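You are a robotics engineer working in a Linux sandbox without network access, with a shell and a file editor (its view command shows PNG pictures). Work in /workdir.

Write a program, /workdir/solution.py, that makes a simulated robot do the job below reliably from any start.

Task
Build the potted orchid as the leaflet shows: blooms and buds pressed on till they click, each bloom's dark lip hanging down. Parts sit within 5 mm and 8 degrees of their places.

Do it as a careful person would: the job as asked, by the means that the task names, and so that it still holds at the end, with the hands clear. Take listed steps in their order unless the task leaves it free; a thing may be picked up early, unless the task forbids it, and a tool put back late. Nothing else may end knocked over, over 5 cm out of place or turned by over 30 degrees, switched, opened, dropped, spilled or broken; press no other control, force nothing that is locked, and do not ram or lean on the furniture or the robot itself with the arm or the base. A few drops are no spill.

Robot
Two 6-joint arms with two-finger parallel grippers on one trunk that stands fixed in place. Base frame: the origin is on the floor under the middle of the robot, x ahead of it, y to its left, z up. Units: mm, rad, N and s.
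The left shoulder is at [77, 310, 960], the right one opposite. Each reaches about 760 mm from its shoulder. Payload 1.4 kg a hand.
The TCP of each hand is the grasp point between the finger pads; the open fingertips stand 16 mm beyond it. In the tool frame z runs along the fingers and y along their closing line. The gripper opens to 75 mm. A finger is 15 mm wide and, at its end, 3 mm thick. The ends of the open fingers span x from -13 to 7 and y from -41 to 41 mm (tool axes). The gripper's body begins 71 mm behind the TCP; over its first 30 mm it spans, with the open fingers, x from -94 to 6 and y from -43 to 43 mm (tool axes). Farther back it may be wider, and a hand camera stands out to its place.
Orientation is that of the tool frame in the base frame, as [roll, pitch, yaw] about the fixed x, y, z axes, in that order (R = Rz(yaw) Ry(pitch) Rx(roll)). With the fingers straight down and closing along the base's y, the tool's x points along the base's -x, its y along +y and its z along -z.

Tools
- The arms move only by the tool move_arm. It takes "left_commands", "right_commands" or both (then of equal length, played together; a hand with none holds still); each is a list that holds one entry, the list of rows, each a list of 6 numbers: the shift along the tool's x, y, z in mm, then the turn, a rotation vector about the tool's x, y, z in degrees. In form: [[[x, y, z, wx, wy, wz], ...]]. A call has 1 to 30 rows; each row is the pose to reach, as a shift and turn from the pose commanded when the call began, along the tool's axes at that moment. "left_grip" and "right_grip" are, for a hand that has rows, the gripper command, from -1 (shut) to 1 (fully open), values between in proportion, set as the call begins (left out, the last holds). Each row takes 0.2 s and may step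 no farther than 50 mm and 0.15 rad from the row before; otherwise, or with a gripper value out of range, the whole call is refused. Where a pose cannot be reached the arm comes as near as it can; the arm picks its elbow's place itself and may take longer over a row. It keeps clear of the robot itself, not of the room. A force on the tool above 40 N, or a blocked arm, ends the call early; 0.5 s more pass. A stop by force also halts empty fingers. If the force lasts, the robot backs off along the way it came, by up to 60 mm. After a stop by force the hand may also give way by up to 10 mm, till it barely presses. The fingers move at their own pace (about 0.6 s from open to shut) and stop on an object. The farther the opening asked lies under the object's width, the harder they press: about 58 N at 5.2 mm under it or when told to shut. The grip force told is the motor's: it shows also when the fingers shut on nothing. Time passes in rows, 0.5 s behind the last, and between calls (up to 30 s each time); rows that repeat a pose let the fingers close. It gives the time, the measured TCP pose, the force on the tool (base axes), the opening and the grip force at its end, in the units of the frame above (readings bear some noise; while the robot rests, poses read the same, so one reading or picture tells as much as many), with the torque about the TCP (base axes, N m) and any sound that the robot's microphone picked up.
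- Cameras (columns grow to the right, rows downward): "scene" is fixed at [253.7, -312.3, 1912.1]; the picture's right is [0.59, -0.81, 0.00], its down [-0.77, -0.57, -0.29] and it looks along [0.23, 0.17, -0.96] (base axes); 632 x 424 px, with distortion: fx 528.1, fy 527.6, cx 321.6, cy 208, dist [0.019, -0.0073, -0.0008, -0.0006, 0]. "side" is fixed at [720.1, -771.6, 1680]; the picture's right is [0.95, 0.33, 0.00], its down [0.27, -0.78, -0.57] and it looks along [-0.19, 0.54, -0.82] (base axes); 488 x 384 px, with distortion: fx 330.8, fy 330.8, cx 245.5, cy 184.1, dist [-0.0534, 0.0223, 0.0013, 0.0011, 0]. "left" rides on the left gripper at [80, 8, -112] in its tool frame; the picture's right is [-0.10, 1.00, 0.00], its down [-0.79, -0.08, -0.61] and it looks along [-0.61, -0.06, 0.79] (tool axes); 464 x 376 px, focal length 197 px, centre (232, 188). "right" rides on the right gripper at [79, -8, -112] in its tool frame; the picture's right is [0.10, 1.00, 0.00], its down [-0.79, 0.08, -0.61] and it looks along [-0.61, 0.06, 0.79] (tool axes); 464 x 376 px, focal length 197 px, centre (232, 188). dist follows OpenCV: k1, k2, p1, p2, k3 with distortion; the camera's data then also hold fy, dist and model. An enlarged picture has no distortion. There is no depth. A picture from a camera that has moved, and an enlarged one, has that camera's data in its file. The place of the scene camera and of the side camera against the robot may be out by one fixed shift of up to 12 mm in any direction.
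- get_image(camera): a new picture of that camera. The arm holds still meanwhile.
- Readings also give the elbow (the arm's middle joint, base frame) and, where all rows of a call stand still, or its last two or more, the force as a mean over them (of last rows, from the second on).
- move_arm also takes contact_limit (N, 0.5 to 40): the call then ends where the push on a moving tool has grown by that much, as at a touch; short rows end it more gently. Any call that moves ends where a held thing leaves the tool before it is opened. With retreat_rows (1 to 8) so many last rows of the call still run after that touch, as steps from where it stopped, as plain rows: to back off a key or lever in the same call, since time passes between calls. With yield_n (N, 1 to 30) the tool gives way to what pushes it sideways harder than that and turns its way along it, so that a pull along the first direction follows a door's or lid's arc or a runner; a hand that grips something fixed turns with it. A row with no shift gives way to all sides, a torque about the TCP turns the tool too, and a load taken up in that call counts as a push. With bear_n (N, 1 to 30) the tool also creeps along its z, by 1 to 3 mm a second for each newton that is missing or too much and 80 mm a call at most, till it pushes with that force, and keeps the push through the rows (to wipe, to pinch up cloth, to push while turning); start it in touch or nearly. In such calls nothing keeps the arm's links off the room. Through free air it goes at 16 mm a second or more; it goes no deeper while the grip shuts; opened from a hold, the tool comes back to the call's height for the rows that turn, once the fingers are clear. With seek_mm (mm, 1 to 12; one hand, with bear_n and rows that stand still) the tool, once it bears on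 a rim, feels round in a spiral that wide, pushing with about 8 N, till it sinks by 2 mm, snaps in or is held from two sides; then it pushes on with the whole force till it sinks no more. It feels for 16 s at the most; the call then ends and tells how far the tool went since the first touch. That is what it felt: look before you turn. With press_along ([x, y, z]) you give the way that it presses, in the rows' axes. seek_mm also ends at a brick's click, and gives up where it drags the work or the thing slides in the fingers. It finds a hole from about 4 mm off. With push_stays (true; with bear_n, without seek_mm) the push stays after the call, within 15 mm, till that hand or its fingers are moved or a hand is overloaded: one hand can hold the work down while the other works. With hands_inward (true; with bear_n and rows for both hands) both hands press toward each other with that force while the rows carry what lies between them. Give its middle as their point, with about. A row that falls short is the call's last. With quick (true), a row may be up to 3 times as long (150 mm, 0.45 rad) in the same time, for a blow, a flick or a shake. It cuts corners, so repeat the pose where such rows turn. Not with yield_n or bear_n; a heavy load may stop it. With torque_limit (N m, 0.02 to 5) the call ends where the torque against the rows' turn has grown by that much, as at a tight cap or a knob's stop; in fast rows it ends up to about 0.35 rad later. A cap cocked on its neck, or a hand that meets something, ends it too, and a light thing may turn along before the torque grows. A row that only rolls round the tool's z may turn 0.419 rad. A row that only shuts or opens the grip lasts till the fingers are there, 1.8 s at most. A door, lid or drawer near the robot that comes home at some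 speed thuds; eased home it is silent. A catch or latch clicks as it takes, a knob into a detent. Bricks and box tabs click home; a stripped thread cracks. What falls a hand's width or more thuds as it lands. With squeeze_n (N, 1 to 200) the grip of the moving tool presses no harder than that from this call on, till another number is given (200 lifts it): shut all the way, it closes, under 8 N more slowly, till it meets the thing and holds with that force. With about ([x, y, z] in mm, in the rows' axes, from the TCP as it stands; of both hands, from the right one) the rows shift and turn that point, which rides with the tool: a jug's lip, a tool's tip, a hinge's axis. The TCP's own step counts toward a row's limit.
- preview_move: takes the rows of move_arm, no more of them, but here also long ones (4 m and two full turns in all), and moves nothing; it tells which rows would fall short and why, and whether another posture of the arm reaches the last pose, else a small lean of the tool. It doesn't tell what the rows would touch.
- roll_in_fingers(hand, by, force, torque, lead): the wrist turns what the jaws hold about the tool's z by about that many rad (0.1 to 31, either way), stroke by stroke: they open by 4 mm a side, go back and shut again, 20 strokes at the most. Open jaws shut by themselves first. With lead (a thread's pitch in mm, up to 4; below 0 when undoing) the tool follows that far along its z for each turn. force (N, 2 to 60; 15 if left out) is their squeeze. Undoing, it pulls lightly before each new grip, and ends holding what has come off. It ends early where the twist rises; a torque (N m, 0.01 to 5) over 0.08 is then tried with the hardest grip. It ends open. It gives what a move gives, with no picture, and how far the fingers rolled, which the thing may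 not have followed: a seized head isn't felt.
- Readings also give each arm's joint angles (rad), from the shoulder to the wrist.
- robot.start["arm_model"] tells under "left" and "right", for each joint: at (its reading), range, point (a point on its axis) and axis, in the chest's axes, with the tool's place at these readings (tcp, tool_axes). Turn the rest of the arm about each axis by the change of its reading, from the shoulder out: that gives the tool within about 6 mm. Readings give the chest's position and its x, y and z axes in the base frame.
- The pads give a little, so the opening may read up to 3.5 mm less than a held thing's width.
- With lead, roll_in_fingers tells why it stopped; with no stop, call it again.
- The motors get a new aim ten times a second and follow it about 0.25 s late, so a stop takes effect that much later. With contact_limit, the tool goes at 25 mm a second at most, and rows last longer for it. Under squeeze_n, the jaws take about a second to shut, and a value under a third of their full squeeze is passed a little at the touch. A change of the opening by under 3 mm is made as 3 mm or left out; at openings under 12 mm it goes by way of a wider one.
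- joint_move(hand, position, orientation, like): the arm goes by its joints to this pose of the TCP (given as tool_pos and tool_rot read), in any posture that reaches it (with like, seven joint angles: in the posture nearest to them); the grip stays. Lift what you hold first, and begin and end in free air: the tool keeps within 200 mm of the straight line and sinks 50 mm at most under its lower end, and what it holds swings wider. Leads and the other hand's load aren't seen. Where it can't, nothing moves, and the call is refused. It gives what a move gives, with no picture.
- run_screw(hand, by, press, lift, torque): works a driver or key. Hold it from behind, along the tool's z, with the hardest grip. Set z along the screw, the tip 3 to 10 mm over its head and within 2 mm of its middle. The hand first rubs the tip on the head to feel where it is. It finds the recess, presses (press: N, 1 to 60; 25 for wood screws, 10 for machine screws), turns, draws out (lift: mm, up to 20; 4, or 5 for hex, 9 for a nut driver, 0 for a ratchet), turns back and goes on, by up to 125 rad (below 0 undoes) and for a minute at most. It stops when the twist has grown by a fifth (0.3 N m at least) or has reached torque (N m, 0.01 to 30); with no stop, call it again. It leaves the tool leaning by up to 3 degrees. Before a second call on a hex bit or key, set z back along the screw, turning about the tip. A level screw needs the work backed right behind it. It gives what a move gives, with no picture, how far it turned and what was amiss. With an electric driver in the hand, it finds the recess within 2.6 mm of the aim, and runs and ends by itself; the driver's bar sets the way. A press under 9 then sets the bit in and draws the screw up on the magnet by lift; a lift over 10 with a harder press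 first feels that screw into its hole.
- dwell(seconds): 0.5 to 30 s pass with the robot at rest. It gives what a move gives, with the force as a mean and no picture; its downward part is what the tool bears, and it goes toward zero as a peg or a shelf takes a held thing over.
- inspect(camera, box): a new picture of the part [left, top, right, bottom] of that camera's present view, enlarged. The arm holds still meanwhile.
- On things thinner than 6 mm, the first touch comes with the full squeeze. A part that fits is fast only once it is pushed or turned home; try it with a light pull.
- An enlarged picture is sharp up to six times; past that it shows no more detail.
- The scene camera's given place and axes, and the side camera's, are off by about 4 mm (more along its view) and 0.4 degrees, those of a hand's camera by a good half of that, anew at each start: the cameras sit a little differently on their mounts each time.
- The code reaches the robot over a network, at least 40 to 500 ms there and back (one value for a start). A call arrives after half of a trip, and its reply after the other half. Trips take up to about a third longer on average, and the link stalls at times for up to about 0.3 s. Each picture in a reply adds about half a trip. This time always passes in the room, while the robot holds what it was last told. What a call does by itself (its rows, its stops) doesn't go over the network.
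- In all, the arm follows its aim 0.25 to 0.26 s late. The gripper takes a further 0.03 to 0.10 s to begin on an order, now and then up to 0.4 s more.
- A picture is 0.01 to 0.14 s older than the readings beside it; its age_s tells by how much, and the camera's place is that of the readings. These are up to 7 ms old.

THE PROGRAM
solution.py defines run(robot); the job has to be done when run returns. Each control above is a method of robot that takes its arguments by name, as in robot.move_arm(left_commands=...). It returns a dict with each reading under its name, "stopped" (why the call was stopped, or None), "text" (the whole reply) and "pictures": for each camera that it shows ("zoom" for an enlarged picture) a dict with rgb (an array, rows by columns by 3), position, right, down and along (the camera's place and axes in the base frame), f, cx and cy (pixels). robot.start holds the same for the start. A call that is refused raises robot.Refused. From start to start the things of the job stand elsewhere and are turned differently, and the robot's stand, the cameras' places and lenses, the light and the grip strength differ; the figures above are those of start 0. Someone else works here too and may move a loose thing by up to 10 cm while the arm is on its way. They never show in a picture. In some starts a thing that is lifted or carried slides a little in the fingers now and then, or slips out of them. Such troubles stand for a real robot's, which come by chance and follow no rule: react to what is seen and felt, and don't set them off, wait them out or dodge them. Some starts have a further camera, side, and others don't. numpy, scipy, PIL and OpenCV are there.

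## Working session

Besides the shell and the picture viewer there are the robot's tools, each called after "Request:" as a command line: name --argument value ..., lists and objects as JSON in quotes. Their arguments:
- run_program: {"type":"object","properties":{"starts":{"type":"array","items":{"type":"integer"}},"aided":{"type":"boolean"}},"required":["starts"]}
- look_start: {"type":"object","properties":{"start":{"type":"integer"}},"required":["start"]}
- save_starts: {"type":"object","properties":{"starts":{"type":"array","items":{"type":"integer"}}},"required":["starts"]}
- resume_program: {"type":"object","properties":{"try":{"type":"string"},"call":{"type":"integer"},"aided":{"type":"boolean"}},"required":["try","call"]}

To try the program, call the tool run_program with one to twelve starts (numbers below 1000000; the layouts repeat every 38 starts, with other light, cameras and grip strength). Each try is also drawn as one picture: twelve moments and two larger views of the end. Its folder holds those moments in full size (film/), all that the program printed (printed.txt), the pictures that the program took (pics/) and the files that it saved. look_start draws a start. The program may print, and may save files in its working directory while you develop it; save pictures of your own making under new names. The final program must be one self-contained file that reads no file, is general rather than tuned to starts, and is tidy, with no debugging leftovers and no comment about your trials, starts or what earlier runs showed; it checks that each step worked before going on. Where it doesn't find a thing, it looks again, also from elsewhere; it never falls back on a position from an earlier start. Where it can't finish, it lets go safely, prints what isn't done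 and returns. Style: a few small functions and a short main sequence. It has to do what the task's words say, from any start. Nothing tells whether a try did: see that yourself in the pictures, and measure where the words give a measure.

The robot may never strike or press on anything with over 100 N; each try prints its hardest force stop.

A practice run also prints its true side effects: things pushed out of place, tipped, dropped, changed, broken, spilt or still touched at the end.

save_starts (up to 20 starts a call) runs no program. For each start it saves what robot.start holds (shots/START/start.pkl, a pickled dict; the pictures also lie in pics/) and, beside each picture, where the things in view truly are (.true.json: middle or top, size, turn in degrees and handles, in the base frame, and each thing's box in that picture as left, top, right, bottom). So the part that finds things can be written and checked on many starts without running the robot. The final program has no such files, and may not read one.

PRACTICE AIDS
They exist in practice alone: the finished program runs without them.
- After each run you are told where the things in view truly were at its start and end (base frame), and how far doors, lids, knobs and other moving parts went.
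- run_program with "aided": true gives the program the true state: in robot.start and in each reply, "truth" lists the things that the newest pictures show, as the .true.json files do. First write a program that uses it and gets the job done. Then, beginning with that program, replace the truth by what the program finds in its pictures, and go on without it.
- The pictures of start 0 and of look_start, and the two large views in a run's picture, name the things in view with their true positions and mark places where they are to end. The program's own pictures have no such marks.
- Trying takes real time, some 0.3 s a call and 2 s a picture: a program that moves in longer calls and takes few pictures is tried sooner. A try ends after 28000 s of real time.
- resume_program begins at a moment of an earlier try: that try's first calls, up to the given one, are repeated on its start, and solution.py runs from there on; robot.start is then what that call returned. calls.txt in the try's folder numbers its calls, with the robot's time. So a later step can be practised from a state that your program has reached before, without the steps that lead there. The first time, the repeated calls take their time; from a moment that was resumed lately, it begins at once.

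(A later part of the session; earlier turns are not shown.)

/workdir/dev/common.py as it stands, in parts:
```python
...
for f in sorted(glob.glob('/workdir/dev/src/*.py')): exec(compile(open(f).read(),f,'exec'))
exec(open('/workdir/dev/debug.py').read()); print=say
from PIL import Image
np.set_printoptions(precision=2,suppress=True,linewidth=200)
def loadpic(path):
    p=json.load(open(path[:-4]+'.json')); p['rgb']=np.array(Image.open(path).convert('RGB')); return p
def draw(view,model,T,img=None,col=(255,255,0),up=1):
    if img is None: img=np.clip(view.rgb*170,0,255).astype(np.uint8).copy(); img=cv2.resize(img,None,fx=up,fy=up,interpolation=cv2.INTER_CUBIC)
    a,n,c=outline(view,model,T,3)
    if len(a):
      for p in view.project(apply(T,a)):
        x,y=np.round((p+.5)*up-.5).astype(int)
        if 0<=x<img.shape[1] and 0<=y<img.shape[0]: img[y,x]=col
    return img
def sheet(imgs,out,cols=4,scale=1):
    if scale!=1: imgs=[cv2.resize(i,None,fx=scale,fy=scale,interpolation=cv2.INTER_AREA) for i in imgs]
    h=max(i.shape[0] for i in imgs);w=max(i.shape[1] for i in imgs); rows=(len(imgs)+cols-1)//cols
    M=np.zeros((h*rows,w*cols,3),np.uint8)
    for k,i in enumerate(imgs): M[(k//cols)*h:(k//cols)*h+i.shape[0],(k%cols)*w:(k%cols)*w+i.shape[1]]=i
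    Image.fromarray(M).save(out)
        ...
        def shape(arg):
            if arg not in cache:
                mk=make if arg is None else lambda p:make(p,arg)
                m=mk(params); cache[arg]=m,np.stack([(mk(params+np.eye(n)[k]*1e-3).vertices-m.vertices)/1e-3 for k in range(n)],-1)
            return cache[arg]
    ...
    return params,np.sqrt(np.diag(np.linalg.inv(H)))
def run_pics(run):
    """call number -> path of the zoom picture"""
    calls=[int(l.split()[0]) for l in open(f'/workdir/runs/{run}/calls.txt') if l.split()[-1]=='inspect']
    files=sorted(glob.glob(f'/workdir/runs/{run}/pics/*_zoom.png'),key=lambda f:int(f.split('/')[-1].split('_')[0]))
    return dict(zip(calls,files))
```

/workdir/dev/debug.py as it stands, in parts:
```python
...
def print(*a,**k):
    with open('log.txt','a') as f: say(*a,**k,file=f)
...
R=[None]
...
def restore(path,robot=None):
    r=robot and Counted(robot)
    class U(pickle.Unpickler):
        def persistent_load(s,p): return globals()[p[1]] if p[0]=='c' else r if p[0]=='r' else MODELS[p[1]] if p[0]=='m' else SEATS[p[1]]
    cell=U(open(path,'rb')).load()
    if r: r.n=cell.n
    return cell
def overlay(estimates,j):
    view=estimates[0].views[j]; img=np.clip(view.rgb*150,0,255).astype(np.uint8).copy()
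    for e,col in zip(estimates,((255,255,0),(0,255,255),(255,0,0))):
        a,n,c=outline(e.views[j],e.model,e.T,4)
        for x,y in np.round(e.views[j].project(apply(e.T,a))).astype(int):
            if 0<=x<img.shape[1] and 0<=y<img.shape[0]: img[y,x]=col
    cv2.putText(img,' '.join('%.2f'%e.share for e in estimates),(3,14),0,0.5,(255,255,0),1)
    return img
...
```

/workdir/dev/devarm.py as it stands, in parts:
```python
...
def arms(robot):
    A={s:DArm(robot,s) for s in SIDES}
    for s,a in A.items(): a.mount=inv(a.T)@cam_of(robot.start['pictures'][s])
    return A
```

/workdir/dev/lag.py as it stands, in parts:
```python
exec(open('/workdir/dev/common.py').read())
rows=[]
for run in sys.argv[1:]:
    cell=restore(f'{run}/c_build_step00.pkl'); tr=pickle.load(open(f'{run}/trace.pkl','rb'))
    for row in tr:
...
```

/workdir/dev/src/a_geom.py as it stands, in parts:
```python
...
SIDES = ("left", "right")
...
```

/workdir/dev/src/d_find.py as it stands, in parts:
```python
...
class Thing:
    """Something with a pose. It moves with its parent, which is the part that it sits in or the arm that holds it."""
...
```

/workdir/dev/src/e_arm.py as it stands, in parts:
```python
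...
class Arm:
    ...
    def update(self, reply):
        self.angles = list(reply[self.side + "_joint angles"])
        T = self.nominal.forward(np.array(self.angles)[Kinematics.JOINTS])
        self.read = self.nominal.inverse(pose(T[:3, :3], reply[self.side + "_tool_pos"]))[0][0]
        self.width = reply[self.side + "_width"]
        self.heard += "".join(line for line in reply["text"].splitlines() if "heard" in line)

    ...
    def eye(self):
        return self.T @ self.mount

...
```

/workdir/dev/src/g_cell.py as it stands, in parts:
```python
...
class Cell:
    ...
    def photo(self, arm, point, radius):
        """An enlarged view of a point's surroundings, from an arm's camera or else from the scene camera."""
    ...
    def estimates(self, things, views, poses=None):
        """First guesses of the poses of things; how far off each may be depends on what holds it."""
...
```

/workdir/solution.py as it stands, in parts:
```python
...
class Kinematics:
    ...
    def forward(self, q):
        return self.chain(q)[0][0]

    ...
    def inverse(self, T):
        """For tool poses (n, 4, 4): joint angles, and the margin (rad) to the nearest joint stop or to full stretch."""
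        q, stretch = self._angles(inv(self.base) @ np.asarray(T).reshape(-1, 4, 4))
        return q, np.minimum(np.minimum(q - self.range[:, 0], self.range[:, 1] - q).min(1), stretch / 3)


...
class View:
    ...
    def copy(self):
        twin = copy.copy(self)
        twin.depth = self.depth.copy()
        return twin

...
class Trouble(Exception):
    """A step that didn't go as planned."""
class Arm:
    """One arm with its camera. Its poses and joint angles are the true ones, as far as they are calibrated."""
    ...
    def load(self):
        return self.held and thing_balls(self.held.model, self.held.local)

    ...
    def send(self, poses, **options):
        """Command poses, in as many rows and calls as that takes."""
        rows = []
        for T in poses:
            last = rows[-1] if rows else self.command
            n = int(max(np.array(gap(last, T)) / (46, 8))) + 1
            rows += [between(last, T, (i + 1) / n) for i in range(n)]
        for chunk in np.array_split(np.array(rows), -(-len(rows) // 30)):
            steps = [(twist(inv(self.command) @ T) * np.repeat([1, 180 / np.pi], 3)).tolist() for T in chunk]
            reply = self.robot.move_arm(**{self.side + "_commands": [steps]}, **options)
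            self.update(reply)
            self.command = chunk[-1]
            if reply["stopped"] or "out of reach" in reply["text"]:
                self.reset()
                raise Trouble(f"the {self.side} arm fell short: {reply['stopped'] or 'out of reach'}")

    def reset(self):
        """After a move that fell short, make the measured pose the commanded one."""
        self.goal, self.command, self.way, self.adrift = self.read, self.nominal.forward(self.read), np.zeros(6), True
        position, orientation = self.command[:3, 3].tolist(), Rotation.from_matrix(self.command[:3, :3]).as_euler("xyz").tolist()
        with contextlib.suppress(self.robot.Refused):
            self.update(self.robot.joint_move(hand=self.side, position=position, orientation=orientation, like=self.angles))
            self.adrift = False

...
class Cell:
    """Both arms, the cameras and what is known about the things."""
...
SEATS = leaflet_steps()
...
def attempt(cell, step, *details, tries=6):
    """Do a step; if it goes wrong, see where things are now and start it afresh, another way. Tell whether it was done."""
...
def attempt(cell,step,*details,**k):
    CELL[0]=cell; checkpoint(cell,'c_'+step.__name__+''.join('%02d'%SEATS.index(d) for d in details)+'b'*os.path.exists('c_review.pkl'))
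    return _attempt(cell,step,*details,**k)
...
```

```bash
cd /workdir; sed -n 1175,1500p runs/040_start12/log.txt | grep -v "stops so far" | cut -c1-190 | sed 's/^ *//' | awk '!/wiggle|approach|enter |-> True|^\[[0-9|]*\] watch/' | head -190
```

```text
build_step: the bud isn't seen at its seat
[1485|3454] free_hands
[1487|3462] check_hold right
[1488|3462] locate True bud 0.77 [ 0.1 -0.   0.3  0.3  0.4 -0.1]
[1488|3462] find_spare_place right
[1488|3462] -> T[ 507. -316.  756.] cpu 2.3
[1488|3462] lay_down right T[ 507. -316.  756.]
[1489|3470] check_hold right
[1490|3470] locate True bud 0.88 [ 0.2 -0.   0.3  0.   0.8  0. ]
[1491|3474] release right
[1494|3484] search
[1503|3484] build_step #18 bud
[1503|3484] examine right bud@[ 512 -325  758] T[ 513. -330.  768.]
[1507|3509] locate True bud 0.91 [ 1.7  4.8  2.  -0.7  0.1  2.6]
[1507|3509] grasp right bud@[ 507 -327  760] 242
[1513|3521] shut right 25 N width 14.5
[1513|3521] take right bud tcp in thing [ 8.3  2.1 19.2] z [-0.86  0.   -0.5 ] y [ 0.01  1.   -0.01] tilt 20
[1514|3523] check_hold right
[1515|3523] locate True bud 0.88 [-0.8 -1.  -0.  -2.3  2.1  0.4]
[1517|3532] put_in right #18 bud
[1521|3541] locate True short spike 0.63 [-0.1 -0.2 -0.3  0.3 -0.7 -0. ] bud 0.50 [-4.8  0.9 -0.3  1.5 13.8  0.3]
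[1521|3541]    offset 5.6 26.6 14.8deg [-5.4 -1.3 26.6 -1.7 14.8 20. ]
[1526|3550] locate True short spike 0.51 [ 0.6 -0.1 -2.3  0.2  0.5 -0.1] bud 0.42 [-0.   0.3  0.1 -0.3  0.1 -0.2]
[1526|3550]    offset 2.4 13.1 1.0deg [-2.4  0.  13.1 -0.9 -0.4 19.9]
[1530|3557] locate False short spike 0.28 [-0.1  1.1 -1.4  0.1  0.6 -0.4] bud 0.41 [ 0. -0.  0. -0.  0. -0.]
[1533|3563] locate True short spike 0.31 [-0.3 -0.2 -0.3 -0.2  0.5  0.1] bud 0.36 [-0.1 -0.1 -0.4  0.3  0.1  0.2]
[1533|3563]    offset 1.6 15.0 0.9deg [-1.6  0.1 15.   0.1 -0.9 20.6]
[1536|3566] locate True short spike 0.30 [ 0.   1.8  0.1 -0.   1.  -0.5] bud 0.36 [-0.1 -0.  -0.3 -0.2 -0.  -0. ]
[1536|3566]    offset 2.0 12.7 0.9deg [-1.9 -0.6 12.7 -0.2 -0.8 20.4]
[1540|3572] locate True short spike 0.29 [-1.2  0.9 -0.1  0.  -0.9 -0.5] bud 0.37 [-0.   0.1  0.1  0.2  0.1  0.1]
[1540|3572]    offset 1.0 8.3 1.0deg [-0.9  0.4  8.3  0.   1.  20.5]
[1543|3579] locate True short spike 0.52 [-0.6  0.4  0.1  0.   2.1 -0. ] bud 0.35 [ 0.1 -0.   0.   0.4 -0.2  0.1]
[1543|3579]    offset 1.2 7.6 2.3deg [-0.   1.2  7.6  0.5 -2.3 20.1]
[1546|3585] locate True short spike 0.57 [-0.7  0.8  0.1  0.1  2.3 -0.2] bud 0.36 [ 0.1  0.2  0.2 -0.1 -0.4  0.1]
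[1546|3585]    offset 1.5 7.9 2.3deg [-0.7 -1.3  7.9 -0.5 -2.3 20.5]
[1549|3591] locate True short spike 0.69 [-0.7  0.8 -0.  -0.1  0.5  0.8] bud 0.46 [-0.1  0.   0.3  0.1  0.3  0. ]
[1549|3591]    offset 2.9 0.4 1.3deg [ 2.7 -1.2  0.4  1.4  0.  20. ]
[1549|3591] pinch #18 bud bud@[ 436 -231  964] 0
[1552|3599] locate False short spike 0.79 [ 1.   2.4  1.2 -0.2  0.4  0.9] bud 0.00 [ 0.  0.  0.  0.  0. -0.]
[1557|3611] shut left 34 N width 17.0
[1559|3614] shut left 45 N width 16.8
[1561|3616] shut left 58 N width 16.6
[1563|3619] -> [left] cpu 0.8
[1563|3619] pinch #18 bud bud@[ 436 -231  964] 1
[1566|3623] locate True short spike 0.60 [-0.6 -0.6 -0.4  0.2 -4.   0. ] bud 0.50 [  4.9  13.  -10.7  16.2   3.6 -11.3]
[1571|3634] shut left 34 N width 15.6
[1573|3636] shut left 45 N width 15.4
[1575|3638] shut left 58 N width 15.4
[1577|3642] -> [left] cpu 1.0
[1577|3642] pinch #18 bud bud@[ 447 -232  975] 2
[1580|3646] locate False short spike 0.80 [ 1.7 -0.8  1.5 -0.4  0.1  1. ] bud 0.00 [ 0.  0.  0.  0. -0. -0.]
[1586|3660] shut left 34 N width 17.5
[1588|3662] shut left 45 N width 17.0
[1590|3664] shut left 58 N width 16.8
[1592|3668] -> [left] cpu 0.8
[1592|3668] ease_off [right,left] #18 bud T[432. -64. 781.]
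[1592|3668]    offset 9.2 -20.7 19.9deg [  6.3   6.7 -20.7  17.5   9.6   6.3]
[1595|3670] locate True short spike 0.53 [-1.5 -0.9 -0.3  0.1 -3.3 -1.6] bud 0.44 [-13.6 -10.5   4.1  -8.1  29.5  -9.1]
[1598|3677] release right short spike@[ 429 -145  888]
[1599] TXT heard: thud
[1600|3681] check_seat [right,left] #18 bud
[1602|3681] locate True short spike 0.58 [-3.3 -0.9 -0.5 -0.6 -1.9 -1.2] bud 0.52 [-16.8   0.3  -5.   -0.4   5.4  -1.4]
[1602|3681]    offset 17.1 -18.7 50.8deg [-16.8   3.2 -18.7   5.8  50.5   4.2]
[1604|3689] locate False short spike 0.46 [ 0.3 -0.6  2.7  1.4  2.6 -0.2] bud 0.14 [ 1.2 -1.3 -0.1  1.4  2.6 -0.2]
[1606|3694] locate False short spike 0.95 [ 9.6  1.7 -9.7  1.7  0.3  2.9] bud 0.00 [-0.   9.5 -4.9  1.7  0.3  2.9]
[1608|3701] locate False short spike 0.93 [-0.4 -3.5 10.9 -1.5 -0.4 -0. ] bud 0.05 [-0.4 -3.4  7.2 -1.5 -0.4 -0. ]
[1608|3701] ->  cpu 3.0
[1608|3701] TROUBLE the bud isn't in its seat
build_step: the bud isn't in its seat
[1608|3701] free_hands
[1611|3716] search
[1620|3716] build_step #18 bud
[1620|3716] find_stopover bud@[ 423 -261  747] S[ 422. -229.  967.]
[1620|3716] -> [3.9,S[ 451. -481.  745.]] cpu 19.5
[1620|3716] examine right bud@[ 423 -261  747] T[ 427. -258.  759.]
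[1624|3762] locate True bud 0.90 [ 3.  -6.   0.  -0.1  0.   0.4]
[1624|3762] grasp right bud@[ 417 -261  750] 1175
[1631|3776] shut right 25 N width 14.3
[1631|3776] take right bud tcp in thing [11.4 -1.  18.5] z [-0.91 -0.26 -0.31] y [-0.28  0.96  0.  ] tilt 18
[1632|3779] check_hold right
[1633|3779] locate True bud 0.80 [-1.2  1.  -0.1  4.5  0.7 -0.1]
[1635|3788] put_in right #18 bud
[1639|3797] locate True short spike 0.42 [-5.2 -1.  -0.5 -0.4  0.8 -0.9] bud 0.35 [ 0.3  0.2  0.7 -0.4  0.5  0. ]
[1639|3797]    offset 4.7 34.5 0.5deg [ 1.7  4.3 34.5 -0.3 -0.4 21.1]
[1642|3801] locate True short spike 0.40 [-0.8 -0.7  0.1  0.   1.  -0.1] bud 0.41 [-0.2 -0.2 -0.5  0.1 -0.1  0. ]
[1642|3801]    offset 1.0 14.7 1.6deg [-0.6  0.8 14.7 -0.6 -1.4 19.9]
[1645|3808] locate True short spike 0.57 [-0.4 -0.7 -0.7 -0.8  3.1  0.7] bud 0.45 [-0.6 -0.  -0.8  0.9 -0.5 -0.1]
[1645|3808]    offset 3.2 15.0 3.6deg [ 2.1 -2.3 15.   1.7 -3.2 19.6]
[1648|3812] locate True short spike 0.40 [-0.2 -0.3  0.2 -0.2  1.6  0.3] bud 0.39 [-0.1 -0.  -0.1 -0.2  0.1  0. ]
[1648|3812]    offset 0.3 15.0 1.4deg [-0.1 -0.3 15.  -0.2 -1.4 19.6]
[1651|3816] locate True short spike 0.47 [-0.4  0.2  0.2 -0.3  1.2  0. ] bud 0.39 [ 1.   0.4  1.4 -0.5  0.5  0.1]
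[1651|3816]    offset 0.9 16.6 0.9deg [ 0.7  0.6 16.6 -0.5 -0.8 20.3]
[1656|3824] locate False short spike 0.53 [-0.3  1.7  0.1  0.3 -0.3 -0.3] bud 0.31 [ 0. -0.  0.  0.  0.  0.]
[1659|3832] locate False short spike 0.63 [ 4.   0.7  1.2  0.  -1.   0.5] bud 0.33 [-0. -0. -0.  0.  0.  0.]
[1659|3832]    offset 4.0 3.7 1.2deg [-3.7 -1.6  3.7 -0.3  1.2 19.8]
[1660|3836] TROUBLE the bud isn't seen at its seat
build_step: the bud isn't seen at its seat
[1660|3836] free_hands
[1662|3847] check_hold right
[1663|3847] locate True bud 0.77 [-0.8 -0.4 -0.8  0.4 -0.1  0.2]
[1663|3847] find_spare_place right
[1663|3847] -> T[ 398. -415.  745.] cpu 2.0
[1663|3847] lay_down right T[ 398. -415.  745.]
[1664|3855] check_hold right
[1665|3855] locate True bud 0.79 [-0.4 -0.1 -0.6  0.  -0.3  0.2]
[1668|3861] release right
[1671|3871] search
[1680|3871] build_step #18 bud
[1680|3871] examine right bud@[ 407 -401  747] T[ 406. -404.  755.]
[1684|3896] locate True bud 0.89 [ 2.9 -6.  -3.6  1.  -1.   1.2]
[1684|3896] grasp right bud@[ 400 -402  749] 387
[1690|3908] shut right 25 N width 9.0
[1690|3908] take right bud tcp in thing [ 8.9 -0.9  9.8] z [-0.81  0.   -0.59] y [-0.  1.  0.] tilt 27
[1691|3911] check_hold right
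[1692|3911] locate True bud 0.85 [ 0.   0.1  2.   0.5 -7.2  0.1]
[1693|3918] put_in right #18 bud
[1697|3928] locate True short spike 0.35 [-1.9 -2.4 -0.5 -0.2 -1.9 -0.4] bud 0.41 [ 0.1  0.1  0.2  0.3 -0.5 -0. ]
[1697|3928]    offset 1.9 25.4 1.1deg [ 1.9  0.5 25.4 -0.2  1.1 21.4]
[1701|3934] locate False short spike 0.45 [ 0.  -0.7  0.4  0.4  2.8  0.3] bud 0.33 [-0. -0.  0.  0. -0.  0.]
[1704|3939] locate True short spike 0.26 [ 0.2 -0.2 -1.2 -1.6 -4.1  0.2] bud 0.48 [ 0.7 -0.   1.2 -0.1 -0.  -0. ]
[1704|3939]    offset 2.9 12.2 1.8deg [ 2.8 -0.9 12.2  1.3  1.2 19.4]
[1709|3948] locate True short spike 0.24 [-0.3 -0.1  0.2 -0.3 -0.5 -0.1] bud 0.46 [-0.3 -0.  -0.   0.   1.3 -0.3]
[1709|3948]    offset 1.3 10.9 1.9deg [-1.3  0.3 10.9  0.2  1.9 19.8]
[1712|3954] locate True short spike 0.52 [-0.1  0.6  0.9 -0.1  1.3  0.2] bud 0.45 [-0.1  0.1 -0.4  0.2 -1.  -0.1]
[1712|3954]    offset 2.4 10.0 1.6deg [-2.3 -0.7 10.  -0.6 -1.5 19.2]
[1715|3961] locate False short spike 0.47 [ 1.4 -0.5 -0.7 -0.3  1.5  0.3] bud 0.45 [ 0.  0.  0.  0.  0. -0.]
[1718|3966] locate True short spike 0.43 [2.1 0.2 1.3 0.9 1.5 0.1] bud 0.34 [-1.2  0.1 -2.6  0.  -1.5 -0.1]
[1718|3966]    offset 5.1 6.3 4.0deg [-4.9 -1.5  6.3 -0.8 -3.9 19.5]
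[1722|3971] locate False short spike 0.41 [-2.2  0.6  1.6  0.8 -0.1 -0.5] bud 0.36 [-0. -0. -0.  0. -0. -0.]
[1725|3977] locate True short spike 0.25 [ 2.6  0.7 -2.9  0.4 -3.3 -0.1] bud 0.38 [-0.  -0.   0.6 -0.4  1.9  0.1]
[1725|3977]    offset 9.6 9.2 2.2deg [-9.6 -0.7  9.2 -1.6  1.6 20.6]
[1729|3982] locate True short spike 0.26 [ 0.5  0.1 -2.2  0.6 -3.2  0.5] bud 0.38 [ 0.1 -0.2  0.3 -0.4  0.6 -0.1]
[1729|3982]    offset 9.4 10.4 5.5deg [-9.4 -0.8 10.4 -1.6  5.3 20.3]
[1732|3986] locate True short spike 0.81 [-0.3 -0.6 -1.5  0.9  2.2 -0.9] bud 0.73 [ 0.6  0.1  1.2  0.4 -1.1  0.3]
[1732|3986]    offset 5.3 15.6 3.1deg [-3.4  4.  15.6 -0.7 -3.  21. ]
[1737|3995] locate True short spike 0.28 [ 0.3 -0.3  0.3  0.1 -0.3 -0.1] bud 0.38 [ 0.1  0.  -0.3  0.5 -0.6 -0.1]
[1737|3995]    offset 0.5 9.0 0.5deg [-0.4  0.4  9.   0.5  0.2 19.9]
[1740|4001] locate True short spike 0.82 [ 0.1  0.   0.6 -1.3 -0.1 -0. ] bud 0.73 [ 1.1  0.1  1.1  0.1 -1.9  0.2]
[1740|4001]    offset 0.9 7.7 2.8deg [ 0.5  0.7  7.7  1.8 -2.2 20.2]
[1743|4008] locate True short spike 0.81 [0.5 0.4 0.3 0.  2.6 0.2] bud 0.67 [-3.   0.2  1.7  1.  13.4 -0.7]
[1743|4008]    offset 2.7 8.3 11.0deg [-2.7 -0.4  8.3 -1.1 11.  19.2]
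[1747|4013] locate True short spike 0.79 [-0.   0.5 -1.1  0.8 -3.   0.5] bud 0.51 [-10.4   0.3   2.9   1.   36.8  -1.3]
[1747|4013]    offset 12.1 15.1 51.0deg [-11.7  -3.4  15.1  -6.   50.9  16.9]
[1752|4024] locate True short spike 0.25 [ 1.1 -1.  -1.   0.2  0.4 -0.7] bud 0.36 [ 0.5  0.2 -3.   0.5  0.9 -0. ]
[1752|4024]    offset 4.5 8.5 0.5deg [-3.5  2.8  8.5  0.1  0.5 20.4]
[1756|4030] locate True short spike 0.84 [ 0.4 -0.5 -2.6  0.2  0.3 -0.1] bud 0.47 [  9.6   0.6  -1.4  -0.  -29.2   1.9]
[1756|4030]    offset 10.4 22.1 28.4deg [  1.2  10.3  22.1   5.3 -28.1  21.9]
[1761|4040] locate True short spike 0.40 [-2.3  0.7  0.1  0.  -0.3 -0.1] bud 0.26 [ 0.3 -0.6  1.7  0.7  0.1  0.2]
[1761|4040]    offset 3.3 11.8 0.9deg [ 1.4 -3.  11.8  0.5  0.8 20.4]
[1766|4049] locate True short spike 0.39 [-0.3  0.2  0.2 -0.  -0.  -0.1] bud 0.30 [-0.1  0.  -0.1  0.1 -0.  -0.2]
[1766|4049]    offset 1.2 10.8 0.3deg [ 0.6 -1.  10.8  0.3 -0.1 19.7]
[1769|4055] locate True short spike 0.43 [-0.5 -0.1 -0.1 -0.5  0.3  0. ] bud 0.33 [-0.2  0.7  0.3 -0.1 -1.6 -0. ]
[1769|4055]    offset 0.9 6.8 2.0deg [-0.7 -0.5  6.8  0.4 -2.  19.8]
[1772|4061] locate True short spike 0.44 [ 0.2 -0.1  0.2 -0.5  1.8  0.3] bud 0.34 [ 0.2 -0.5  0.5  0.3  1.4 -0.1]
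[1772|4061]    offset 1.3 6.6 0.7deg [-0.1 -1.3  6.6  0.7 -0.1 20. ]
[1775|4067] locate True short spike 0.37 [0.4 0.1 0.1 0.2 2.5 0.3] bud 0.37 [ 0.3  0.   0.1  0.2 -0.1 -0.1]
[1775|4067]    offset 1.2 3.2 2.7deg [ 1.   0.7  3.2  0.8 -2.6 20.3]
[1775|4067] pinch #18 bud bud@[ 436 -229  965] 0
[1778|4074] locate True short spike 0.71 [ 3.6  4.4  0.2 -0.4  0.4  0.7] bud 0.75 [ 3.5  6.1 -3.2  0.8 -0.7  2.3]
[1782|4087] shut left 34 N width 33.6
[1784|4090] shut left 45 N width 33.4
[1786|4092] shut left 58 N width 32.7
[1788|4096] -> [left] cpu 1.1
[1788|4096] pinch #18 bud bud@[ 440 -229  971] 1
[1791|4099] locate True short spike 0.57 [-4.7 -0.7  1.3 -0.4  0.5 -0.4] bud 0.74 [  5.5   0.2  -0.3  -1.5 -31.8   3.9]
[1796|4115] shut left 34 N width 32.2
[1798|4117] shut left 45 N width 32.0
[1800|4119] shut left 58 N width 31.5
[1802|4123] -> [left] cpu 1.0
[1802|4123] pinch #18 bud bud@[ 442 -227  971] 2
[1805|4127] locate True short spike 0.78 [1.  1.6 2.1 0.3 1.5 0.5] bud 0.68 [-8.   1.2 -1.7  2.6 32.  -2.9]
[1809|4139] shut left 34 N width 31.5
[1811|4141] shut left 45 N width 31.3
[1813|4143] shut left 58 N width 31.1
[1815|4147] -> [left] cpu 0.8
[1815|4147] ease_off [right,left] #18 bud T[431. -63. 780.]
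[1815|4147]    offset 4.6 -0.9 5.7deg [ 4.5  1.  -0.9  2.4 -5.2 23. ]
[1818|4149] locate True short spike 0.09 [-0.3 -0.1 -0.1 -0.3 -0.9 -0.1] bud 0.35 [ 0.5  0.4  4.4  0.9 -0.1 -0.2]
[1818|4149]    offset 2.9 6.6 5.2deg [ 2.8  0.7  6.6  3.3 -4.  22.9]
[1821|4155] release right short spike@[ 442 -145  890]
[1822] TXT heard: thud
[1823|4159] check_seat [right,left] #18 bud
[1825|4159] locate False short spike 0.53 [-0.1  0.3  0.2  0.2 -0.3  0.3] bud 0.08 [-0.4  1.4  1.6  0.1 -0.3  0.3]
[1827|4165] locate False short spike 0.89 [ 0.8  0.6 -0.1  0.1  0.3  0.1] bud 0.02 [ 0.8  0.5 -0.4  0.2  0.2  0.1]
[1829|4171] locate False short spike 0.93 [-0.2 -4.1  1.8  1.2 -0.6 -0.6] bud 0.03 [-0.5 -6.1  7.5  0.9 -1.  -0.6]
[1831|4176] locate False short spike 0.81 [-0.1  1.  -0.7 -0.4  1.4  0.1] bud 0.02 [ 0.1  1.3 -5.9  0.1  1.5  0.1]
[1831|4176] ->  cpu 3.1
[1831|4176] TROUBLE the bud isn't in its seat
build_step: the bud isn't in its seat
[1831|4176] free_hands
```

```bash
cd /workdir; cat dev/src/*.py dev/debug.py dev/hook.py | diff - solution.py && echo same; ls runs/040_start12 | grep -v "^f[0-9]" | head -50; head -20 runs/040_start12/calls.txt; cat runs/040_start12/pics/$(ls runs/040_start12/pics | grep json | sed -n 20p); du -sh runs; df -h /workdir | tail -1; cp -r dev/src /tmp/src040; cp -r dev/src dev/src040
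```

```text
same
c_build_step00.pkl
c_build_step01.pkl
c_build_step02.pkl
c_build_step03.pkl
c_build_step04.pkl
c_build_step05.pkl
c_build_step06.pkl
c_build_step07.pkl
c_build_step08.pkl
c_build_step09.pkl
c_build_step10.pkl
c_build_step11.pkl
c_build_step12.pkl
c_build_step13.pkl
c_build_step14.pkl
c_build_step15.pkl
c_build_step16.pkl
c_build_step17.pkl
c_build_step18.pkl
c_calibrate.pkl
c_end.pkl
c_make_room.pkl
c_place_pot.pkl
c_prepare.pkl
calls.txt
film
film.png
log.txt
pics
printed.txt
solution.py
trace.pkl
1 5.2 s move_arm
2 11.3 s move_arm
3 11.6 s inspect
4 12.1 s inspect
5 12.6 s inspect
6 13.2 s inspect
7 13.7 s inspect
8 14.2 s inspect
9 14.7 s inspect
10 15.2 s inspect
11 15.7 s inspect
12 29.6 s move_arm
13 29.9 s inspect
14 34.8 s move_arm
15 35.2 s inspect
16 42.3 s move_arm
17 42.7 s inspect
18 46.9 s move_arm
19 47.3 s inspect
20 52.2 s move_arm
{"position": [484.5, 197.2, 982.9], "right": [0.2447, -0.5448, 0.8021], "down": [-0.969, -0.1676, 0.1816], "along": [0.0355, -0.8216, -0.5689], "f": 518.5, "cx": 237.3, "cy": 386.5, "age_s": 0.049}3.1G	runs
/dev/vda        252G  4.6G   77G   6% /
```

```bash
cd /workdir/dev; cat > states.py <<'EOF'

# ---- record the inputs of every locate for offline tests
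import sys
STATES=[]
_photo=Cell.photo
def _ph(s,arm,point,radius):
    v=_photo(s,arm,point,radius); v.call=R[0].n; v.side=arm and arm.side; v.qs=[(a.read.copy(),a.way.copy(),a.width) for a in s.arms]; return v
Cell.photo=_ph
def record(cell,things,views):
    up=lambda t: t.parent.side if isinstance(t.parent,Arm) else cell.things.index(t.parent) if t.parent in cell.things else None
    f=sys._getframe(); names=[]; seat=None
    while f:
        names.append(f.f_code.co_name); seat=seat or (f.f_locals.get('seat') if isinstance(f.f_locals.get('seat'),Seat) else None); f=f.f_back
    STATES.append(dict(n=R[0].n,things=[(t.kind,t.local.copy(),up(t),t.clicked) for t in cell.things],idx=[cell.things.index(t) for t in things],
        views=[(v.call,v.side,v.doubt.copy(),v.qs) for v in views],arms=[(a.read.copy(),a.way.copy(),a.width) for a in cell.arms],seat=seat and SEATS.index(seat),
        seated={SEATS.index(s):cell.things.index(t) for s,t in cell.seated.items()},stack=[n for n in names if n not in('g','locate','record','look','guarded','attempt','run')]))
    return STATES[-1]
EOF
cat > replay.py <<'EOF'
"""replay.py RUN FIRST_CKPT [N_STEPS]: re-run a recorded try (with its own solution.py) to record states"""
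import sys,glob,pickle,os,re,json
run=sys.argv[1]; D=f'/workdir/runs/{run}'
for f in sorted(glob.glob('/workdir/dev/src040/*.py')): exec(compile(open(f).read(),f,'exec'))
exec(open('/workdir/dev/debug.py').read()); print=say
exec(open('/workdir/dev/states.py').read())
src=open('/workdir/dev/common.py').read(); exec(src[src.index('def loadpic'):src.index('def draw')]); exec(src[src.index('def run_pics'):])
pics=run_pics(run); kinds={int(l.split()[0]):l.split()[-1] for l in open(D+'/calls.txt')}
TR=pickle.load(open(D+'/trace.pkl','rb')); heard={int(m[1]):m[2] for m in re.finditer(r'\[(\d+)\] TXT (heard.*)',open(D+'/log.txt').read())}
class Off(Exception): pass
class Fake:
    Refused=KeyError; start={}
    def inspect(s,camera,box):
        if R[0].n+1 not in pics: raise Off('picture at %d'%R[0].n)
        return dict(pictures=dict(zoom=loadpic(pics[R[0].n+1])),text='')
def send(s,poses,**k):
    n,side,cmd,read,width,_=next(t for t in TR if t[0]>R[0].n)
    mine=s.nominal.inverse(np.array(poses))[0]
    if side!=s.side or mine.shape!=cmd.shape or np.abs(mine-cmd).max()>0.02 or any(kinds[i]=='inspect' for i in range(R[0].n+1,n+1)): raise Off('move at %d'%n)
    s.heard+=''.join(heard.get(i,'') for i in range(R[0].n+1,n+1)); R[0].n=n; s.read,s.width,s.command=read,width,poses[-1]
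    if kinds[n]=='joint_move':
        s.goal,s.command,s.way=s.read,s.nominal.forward(s.read),np.zeros(6); raise Trouble('fell short')
Arm.send=send
_locate=locate
def locate(cell,things,views):
    st=record(cell,things,views); ok=_locate(cell,things,views); st['ok']=ok; st['after']=[t.T for t in things]; return ok
for k in map(int,sys.argv[2:]):
    cell=restore(f'{D}/c_build_step{k:02d}.pkl',Fake()); STATES.clear(); n0=cell.n
    try: attempt(cell,build_step,SEATS[k]); end='end'
    except (Off,StopIteration) as e: end=repr(e)
    print(run,k,n0,R[0].n,len(STATES),end,flush=True); pickle.dump(STATES,open(f'{D}/states{k:02d}.pkl','wb'))
EOF
export OMP_NUM_THREADS=1 OPENBLAS_NUM_THREADS=1; (python replay.py 040_start12 18 11 17 > /tmp/rp12.txt 2>&1 &) ; (sh -c 'python replay.py 040_start10 11 18 17; python replay.py 040_start3 11 18' > /tmp/rp10.txt 2>&1 &); sleep 240; cat /tmp/rp12.txt /tmp/rp10.txt
```

```text
Traceback (most recent call last):
  File "/workdir/dev/replay.py", line 8, in <module>
    pics=run_pics(run); kinds={int(l.split()[0]):l.split()[-1] for l in open(D+'/calls.txt')}
  File "<string>", line 3, in run_pics
FileNotFoundError: [Errno 2] No such file or directory: '/workdir/runs/<function run at 0x7f4184977d80>/calls.txt'
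Traceback (most recent call last):
  File "/workdir/dev/replay.py", line 8, in <module>
    pics=run_pics(run); kinds={int(l.split()[0]):l.split()[-1] for l in open(D+'/calls.txt')}
  File "<string>", line 3, in run_pics
FileNotFoundError: [Errno 2] No such file or directory: '/workdir/runs/<function run at 0x7f12e8873d80>/calls.txt'
Traceback (most recent call last):
  File "/workdir/dev/replay.py", line 8, in <module>
    pics=run_pics(run); kinds={int(l.split()[0]):l.split()[-1] for l in open(D+'/calls.txt')}
  File "<string>", line 3, in run_pics
FileNotFoundError: [Errno 2] No such file or directory: '/workdir/runs/<function run at 0x7fbcb5487d80>/calls.txt'
```

```bash
cd /workdir/dev; sed -i 's/^run=sys.argv\[1\]; D=f.\/workdir\/runs\/{run}./RUN=sys.argv[1]; D=f"\/workdir\/runs\/{RUN}"/; s/run_pics(run); kinds/run_pics(RUN); kinds/; s/print(run,k/print(RUN,k/' replay.py
export OMP_NUM_THREADS=1 OPENBLAS_NUM_THREADS=1; (python replay.py 040_start12 18 11 17 > /tmp/rp12.txt 2>&1 &) ; (sh -c 'python replay.py 040_start10 11 18 17; python replay.py 040_start3 11 18' > /tmp/rp10.txt 2>&1 &); sleep 60; cat /tmp/rp12.txt /tmp/rp10.txt
```

```text
(no output)
```

```bash
cd /workdir; python - <<'EOF'
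import json,glob
for s in (0,1,3,5,12):
    f=glob.glob(f'shots/{s}/pics/*scene*.true.json') or glob.glob(f'shots/{s}/*scene*.true.json')
    d=json.load(open(f[0])); d=d if isinstance(d,list) else d.get('things',d)
    for t in d:
        if any(k in t['name'] for k in ('rack','leaf','board','pad','tray')): print(s,{k:v for k,v in t.items() if k!='box'})
EOF
cat /tmp/rp12.txt /tmp/rp10.txt
```

```text
0 {'name': 'long orchid leaf', 'centre': [475.0, -84.0, 770.0], 'size': [118.0, 40.0, 57.0], 'yaw': 0.0, 'tilt': 3, 'foot_top_z': [739.0, 801.0]}
0 {'name': 'long orchid leaf', 'centre': [475.0, 52.0, 770.0], 'size': [118.0, 40.0, 57.0], 'yaw': 0.0, 'tilt': 3, 'foot_top_z': [739.0, 801.0]}
0 {'name': 'short orchid leaf', 'centre': [491.0, -18.0, 762.0], 'size': [78.0, 34.0, 56.0], 'yaw': -173.0, 'tilt': 10, 'foot_top_z': [727.0, 796.0]}
0 {'name': 'short orchid leaf', 'centre': [455.0, -152.0, 770.0], 'size': [78.0, 34.0, 56.0], 'yaw': 0.0, 'tilt': 3, 'foot_top_z': [740.0, 800.0]}
1 {'name': 'long orchid leaf', 'centre': [475.0, -34.0, 770.0], 'size': [118.0, 40.0, 57.0], 'yaw': 0.0, 'tilt': 3, 'foot_top_z': [739.0, 801.0]}
1 {'name': 'long orchid leaf', 'centre': [376.0, -39.0, 750.0], 'size': [118.0, 40.0, 57.0], 'yaw': 95.0, 'tilt': 18, 'foot_top_z': [705.0, 795.0]}
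1 {'name': 'short orchid leaf', 'centre': [516.0, 24.0, 749.0], 'size': [78.0, 34.0, 56.0], 'yaw': -3.0, 'tilt': 27, 'foot_top_z': [707.0, 792.0]}
1 {'name': 'short orchid leaf', 'centre': [545.0, -105.0, 749.0], 'size': [78.0, 34.0, 56.0], 'yaw': -9.0, 'tilt': 27, 'foot_top_z': [707.0, 792.0]}
3 {'name': 'long orchid leaf', 'centre': [433.0, -87.0, 770.0], 'size': [118.0, 40.0, 57.0], 'yaw': -4.0, 'tilt': 3, 'foot_top_z': [739.0, 801.0]}
3 {'name': 'long orchid leaf', 'centre': [320.0, -103.0, 750.0], 'size': [118.0, 40.0, 57.0], 'yaw': 82.0, 'tilt': 18, 'foot_top_z': [705.0, 795.0]}
3 {'name': 'short orchid leaf', 'centre': [501.0, 28.0, 749.0], 'size': [78.0, 34.0, 56.0], 'yaw': 120.0, 'tilt': 27, 'foot_top_z': [707.0, 792.0]}
3 {'name': 'short orchid leaf', 'centre': [408.0, -153.0, 770.0], 'size': [78.0, 34.0, 56.0], 'yaw': -4.0, 'tilt': 3, 'foot_top_z': [740.0, 800.0]}
5 {'name': 'long orchid leaf', 'centre': [325.0, -34.0, 770.0], 'size': [118.0, 40.0, 57.0], 'yaw': 0.0, 'tilt': 3, 'foot_top_z': [739.0, 801.0]}
5 {'name': 'long orchid leaf', 'centre': [325.0, 102.0, 770.0], 'size': [118.0, 40.0, 57.0], 'yaw': 0.0, 'tilt': 3, 'foot_top_z': [739.0, 801.0]}
5 {'name': 'short orchid leaf', 'centre': [305.0, 34.0, 770.0], 'size': [78.0, 34.0, 56.0], 'yaw': 0.0, 'tilt': 3, 'foot_top_z': [740.0, 800.0]}
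5 {'name': 'short orchid leaf', 'centre': [305.0, -102.0, 770.0], 'size': [78.0, 34.0, 56.0], 'yaw': 0.0, 'tilt': 3, 'foot_top_z': [740.0, 800.0]}
12 {'name': 'long orchid leaf', 'centre': [317.0, 26.0, 750.0], 'size': [118.0, 40.0, 57.0], 'yaw': -178.0, 'tilt': 18, 'foot_top_z': [704.0, 795.0]}
12 {'name': 'long orchid leaf', 'centre': [375.0, 152.0, 770.0], 'size': [118.0, 40.0, 57.0], 'yaw': 0.0, 'tilt': 3, 'foot_top_z': [739.0, 801.0]}
12 {'name': 'short orchid leaf', 'centre': [355.0, 84.0, 770.0], 'size': [78.0, 34.0, 56.0], 'yaw': 0.0, 'tilt': 3, 'foot_top_z': [740.0, 800.0]}
12 {'name': 'short orchid leaf', 'centre': [355.0, -52.0, 770.0], 'size': [78.0, 34.0, 56.0], 'yaw': 0.0, 'tilt': 3, 'foot_top_z': [740.0, 800.0]}
build_step: the bud doesn't go in
build_step: fell short
040_start10 11 834 1096 57 end
```

```bash
cd /workdir/dev; cat >> common.py <<'EOF'
class Replay:
    """the recorded locate calls of one step"""
    def __init__(s,run,k):
        s.run=run; s.cell=restore(f'/workdir/runs/{run}/c_build_step{max(k,0):02d}.pkl'); s.pics=run_pics(run)
        p=f'/workdir/runs/{run}/states{k:02d}.pkl'
        s.states=pickle.load(open(p,'rb')) if os.path.exists(p) else [x for x in pickle.load(open(f'/workdir/runs/{run}/states.pkl','rb')) if k<0 or x['seat']==k]
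        s.cell.robot=s
        for a in s.cell.arms: a.__dict__.update({k:v for k,v in dict(drift=np.eye(4)).items() if k not in a.__dict__})
    def inspect(s,camera,box): return dict(pictures=dict(zoom=loadpic(s.pics[s.call])))
    def set_things(s,st):
        c=s.cell; c.things=[Thing(k,T.copy()) for k,T,_,_ in st['things']]
        for a in c.arms: a.held=None
        for t,(k,T,up,cl) in zip(c.things,st['things']):
            t.clicked=cl
            if isinstance(up,str): t.parent=c.arms[SIDES.index(up)]; t.parent.held=t
            elif up is not None: t.parent=c.things[up]
        c.seated={SEATS[a]:c.things[b] for a,b in st['seated'].items()}
    def set_arms(s,qs):
        for a,(read,way,width) in zip(s.cell.arms,qs): a.read,a.way,a.width=read,way,width
    def views(s,st):
        out=[]
        for call,side,doubt,qs in st['views']:
            s.set_arms(qs); s.call=call; arm=s.cell.arms[SIDES.index(side)]
            v=s.cell.photo(arm,arm.T[:3,3],50); v.doubt=doubt.copy(); out.append(v)
        s.set_arms(st['arms']); return out
    def load(s,st):
        s.set_things(st); v=s.views(st); return [s.cell.things[i] for i in st['idx']],v
def ov(estimates,h=300,txt=''):
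    ims=[overlay(estimates,j) for j in range(len(estimates[0].views))]
    im=np.concatenate([cv2.resize(i,(i.shape[1]*h//i.shape[0],h),interpolation=cv2.INTER_AREA) for i in ims],1)
    cv2.putText(im,txt,(3,h-6),0,0.5,(255,255,255),1); return im
EOF
sleep 200; cat /tmp/rp12.txt /tmp/rp10.txt
```

```text
build_step: the bud isn't seen at its seat
build_step: the bud isn't in its seat
build_step: the bud isn't seen at its seat
build_step: the bud isn't in its seat
build_step: the fingers missed a bud
build_step: the bud isn't seen at its seat
040_start12 18 1379 1908 99 end
040_start12 11 902 978 17 end
040_start12 17 1304 1379 13 end
build_step: the bud doesn't go in
build_step: fell short
040_start10 11 834 1096 57 end
build_step: a bud isn't where it was
build_step: no hand gets hold of a bud
040_start10 18 2018 2035 1 Off('picture at 2035')
build_step: fell short
build_step: the bloom doesn't go in
040_start10 17 1731 2018 53 end
040_start3 11 682 726 8 end
040_start3 18 1105 1154 9 end
```

```bash
cd /workdir/dev; export OMP_NUM_THREADS=1 OPENBLAS_NUM_THREADS=1; (sh -c 'python replay.py 040_start12 0 1 2 3 4 12 5 6 13;  python replay.py 040_start1 0 1 2 3; python replay.py 040_start10 0 1 2 3 4 12 7 13; python replay.py 040_start3 0 1 2 3 4 12 8 14' > /tmp/rp12.txt 2>&1 &)
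cat > /tmp/v1.py <<'EOF'
exec(open('/workdir/dev/common.py').read())
run,k=sys.argv[1],int(sys.argv[2]); rp=Replay(run,k); a,b=int(sys.argv[3]),int(sys.argv[4]); ims=[]
for st in rp.states:
    if a<=st['n']<=b and len(st['idx'])==2:
        things,views=rp.load(st)
        es=rp.cell.estimates(things,views)
        ims.append(ov(es,280,str(st['n'])+' '+st['stack'][1]))
sheet(ims[:12],'/tmp/m.png',2)
EOF
python /tmp/v1.py 040_start12 18 1635 1725
```

```text
(no output)
```

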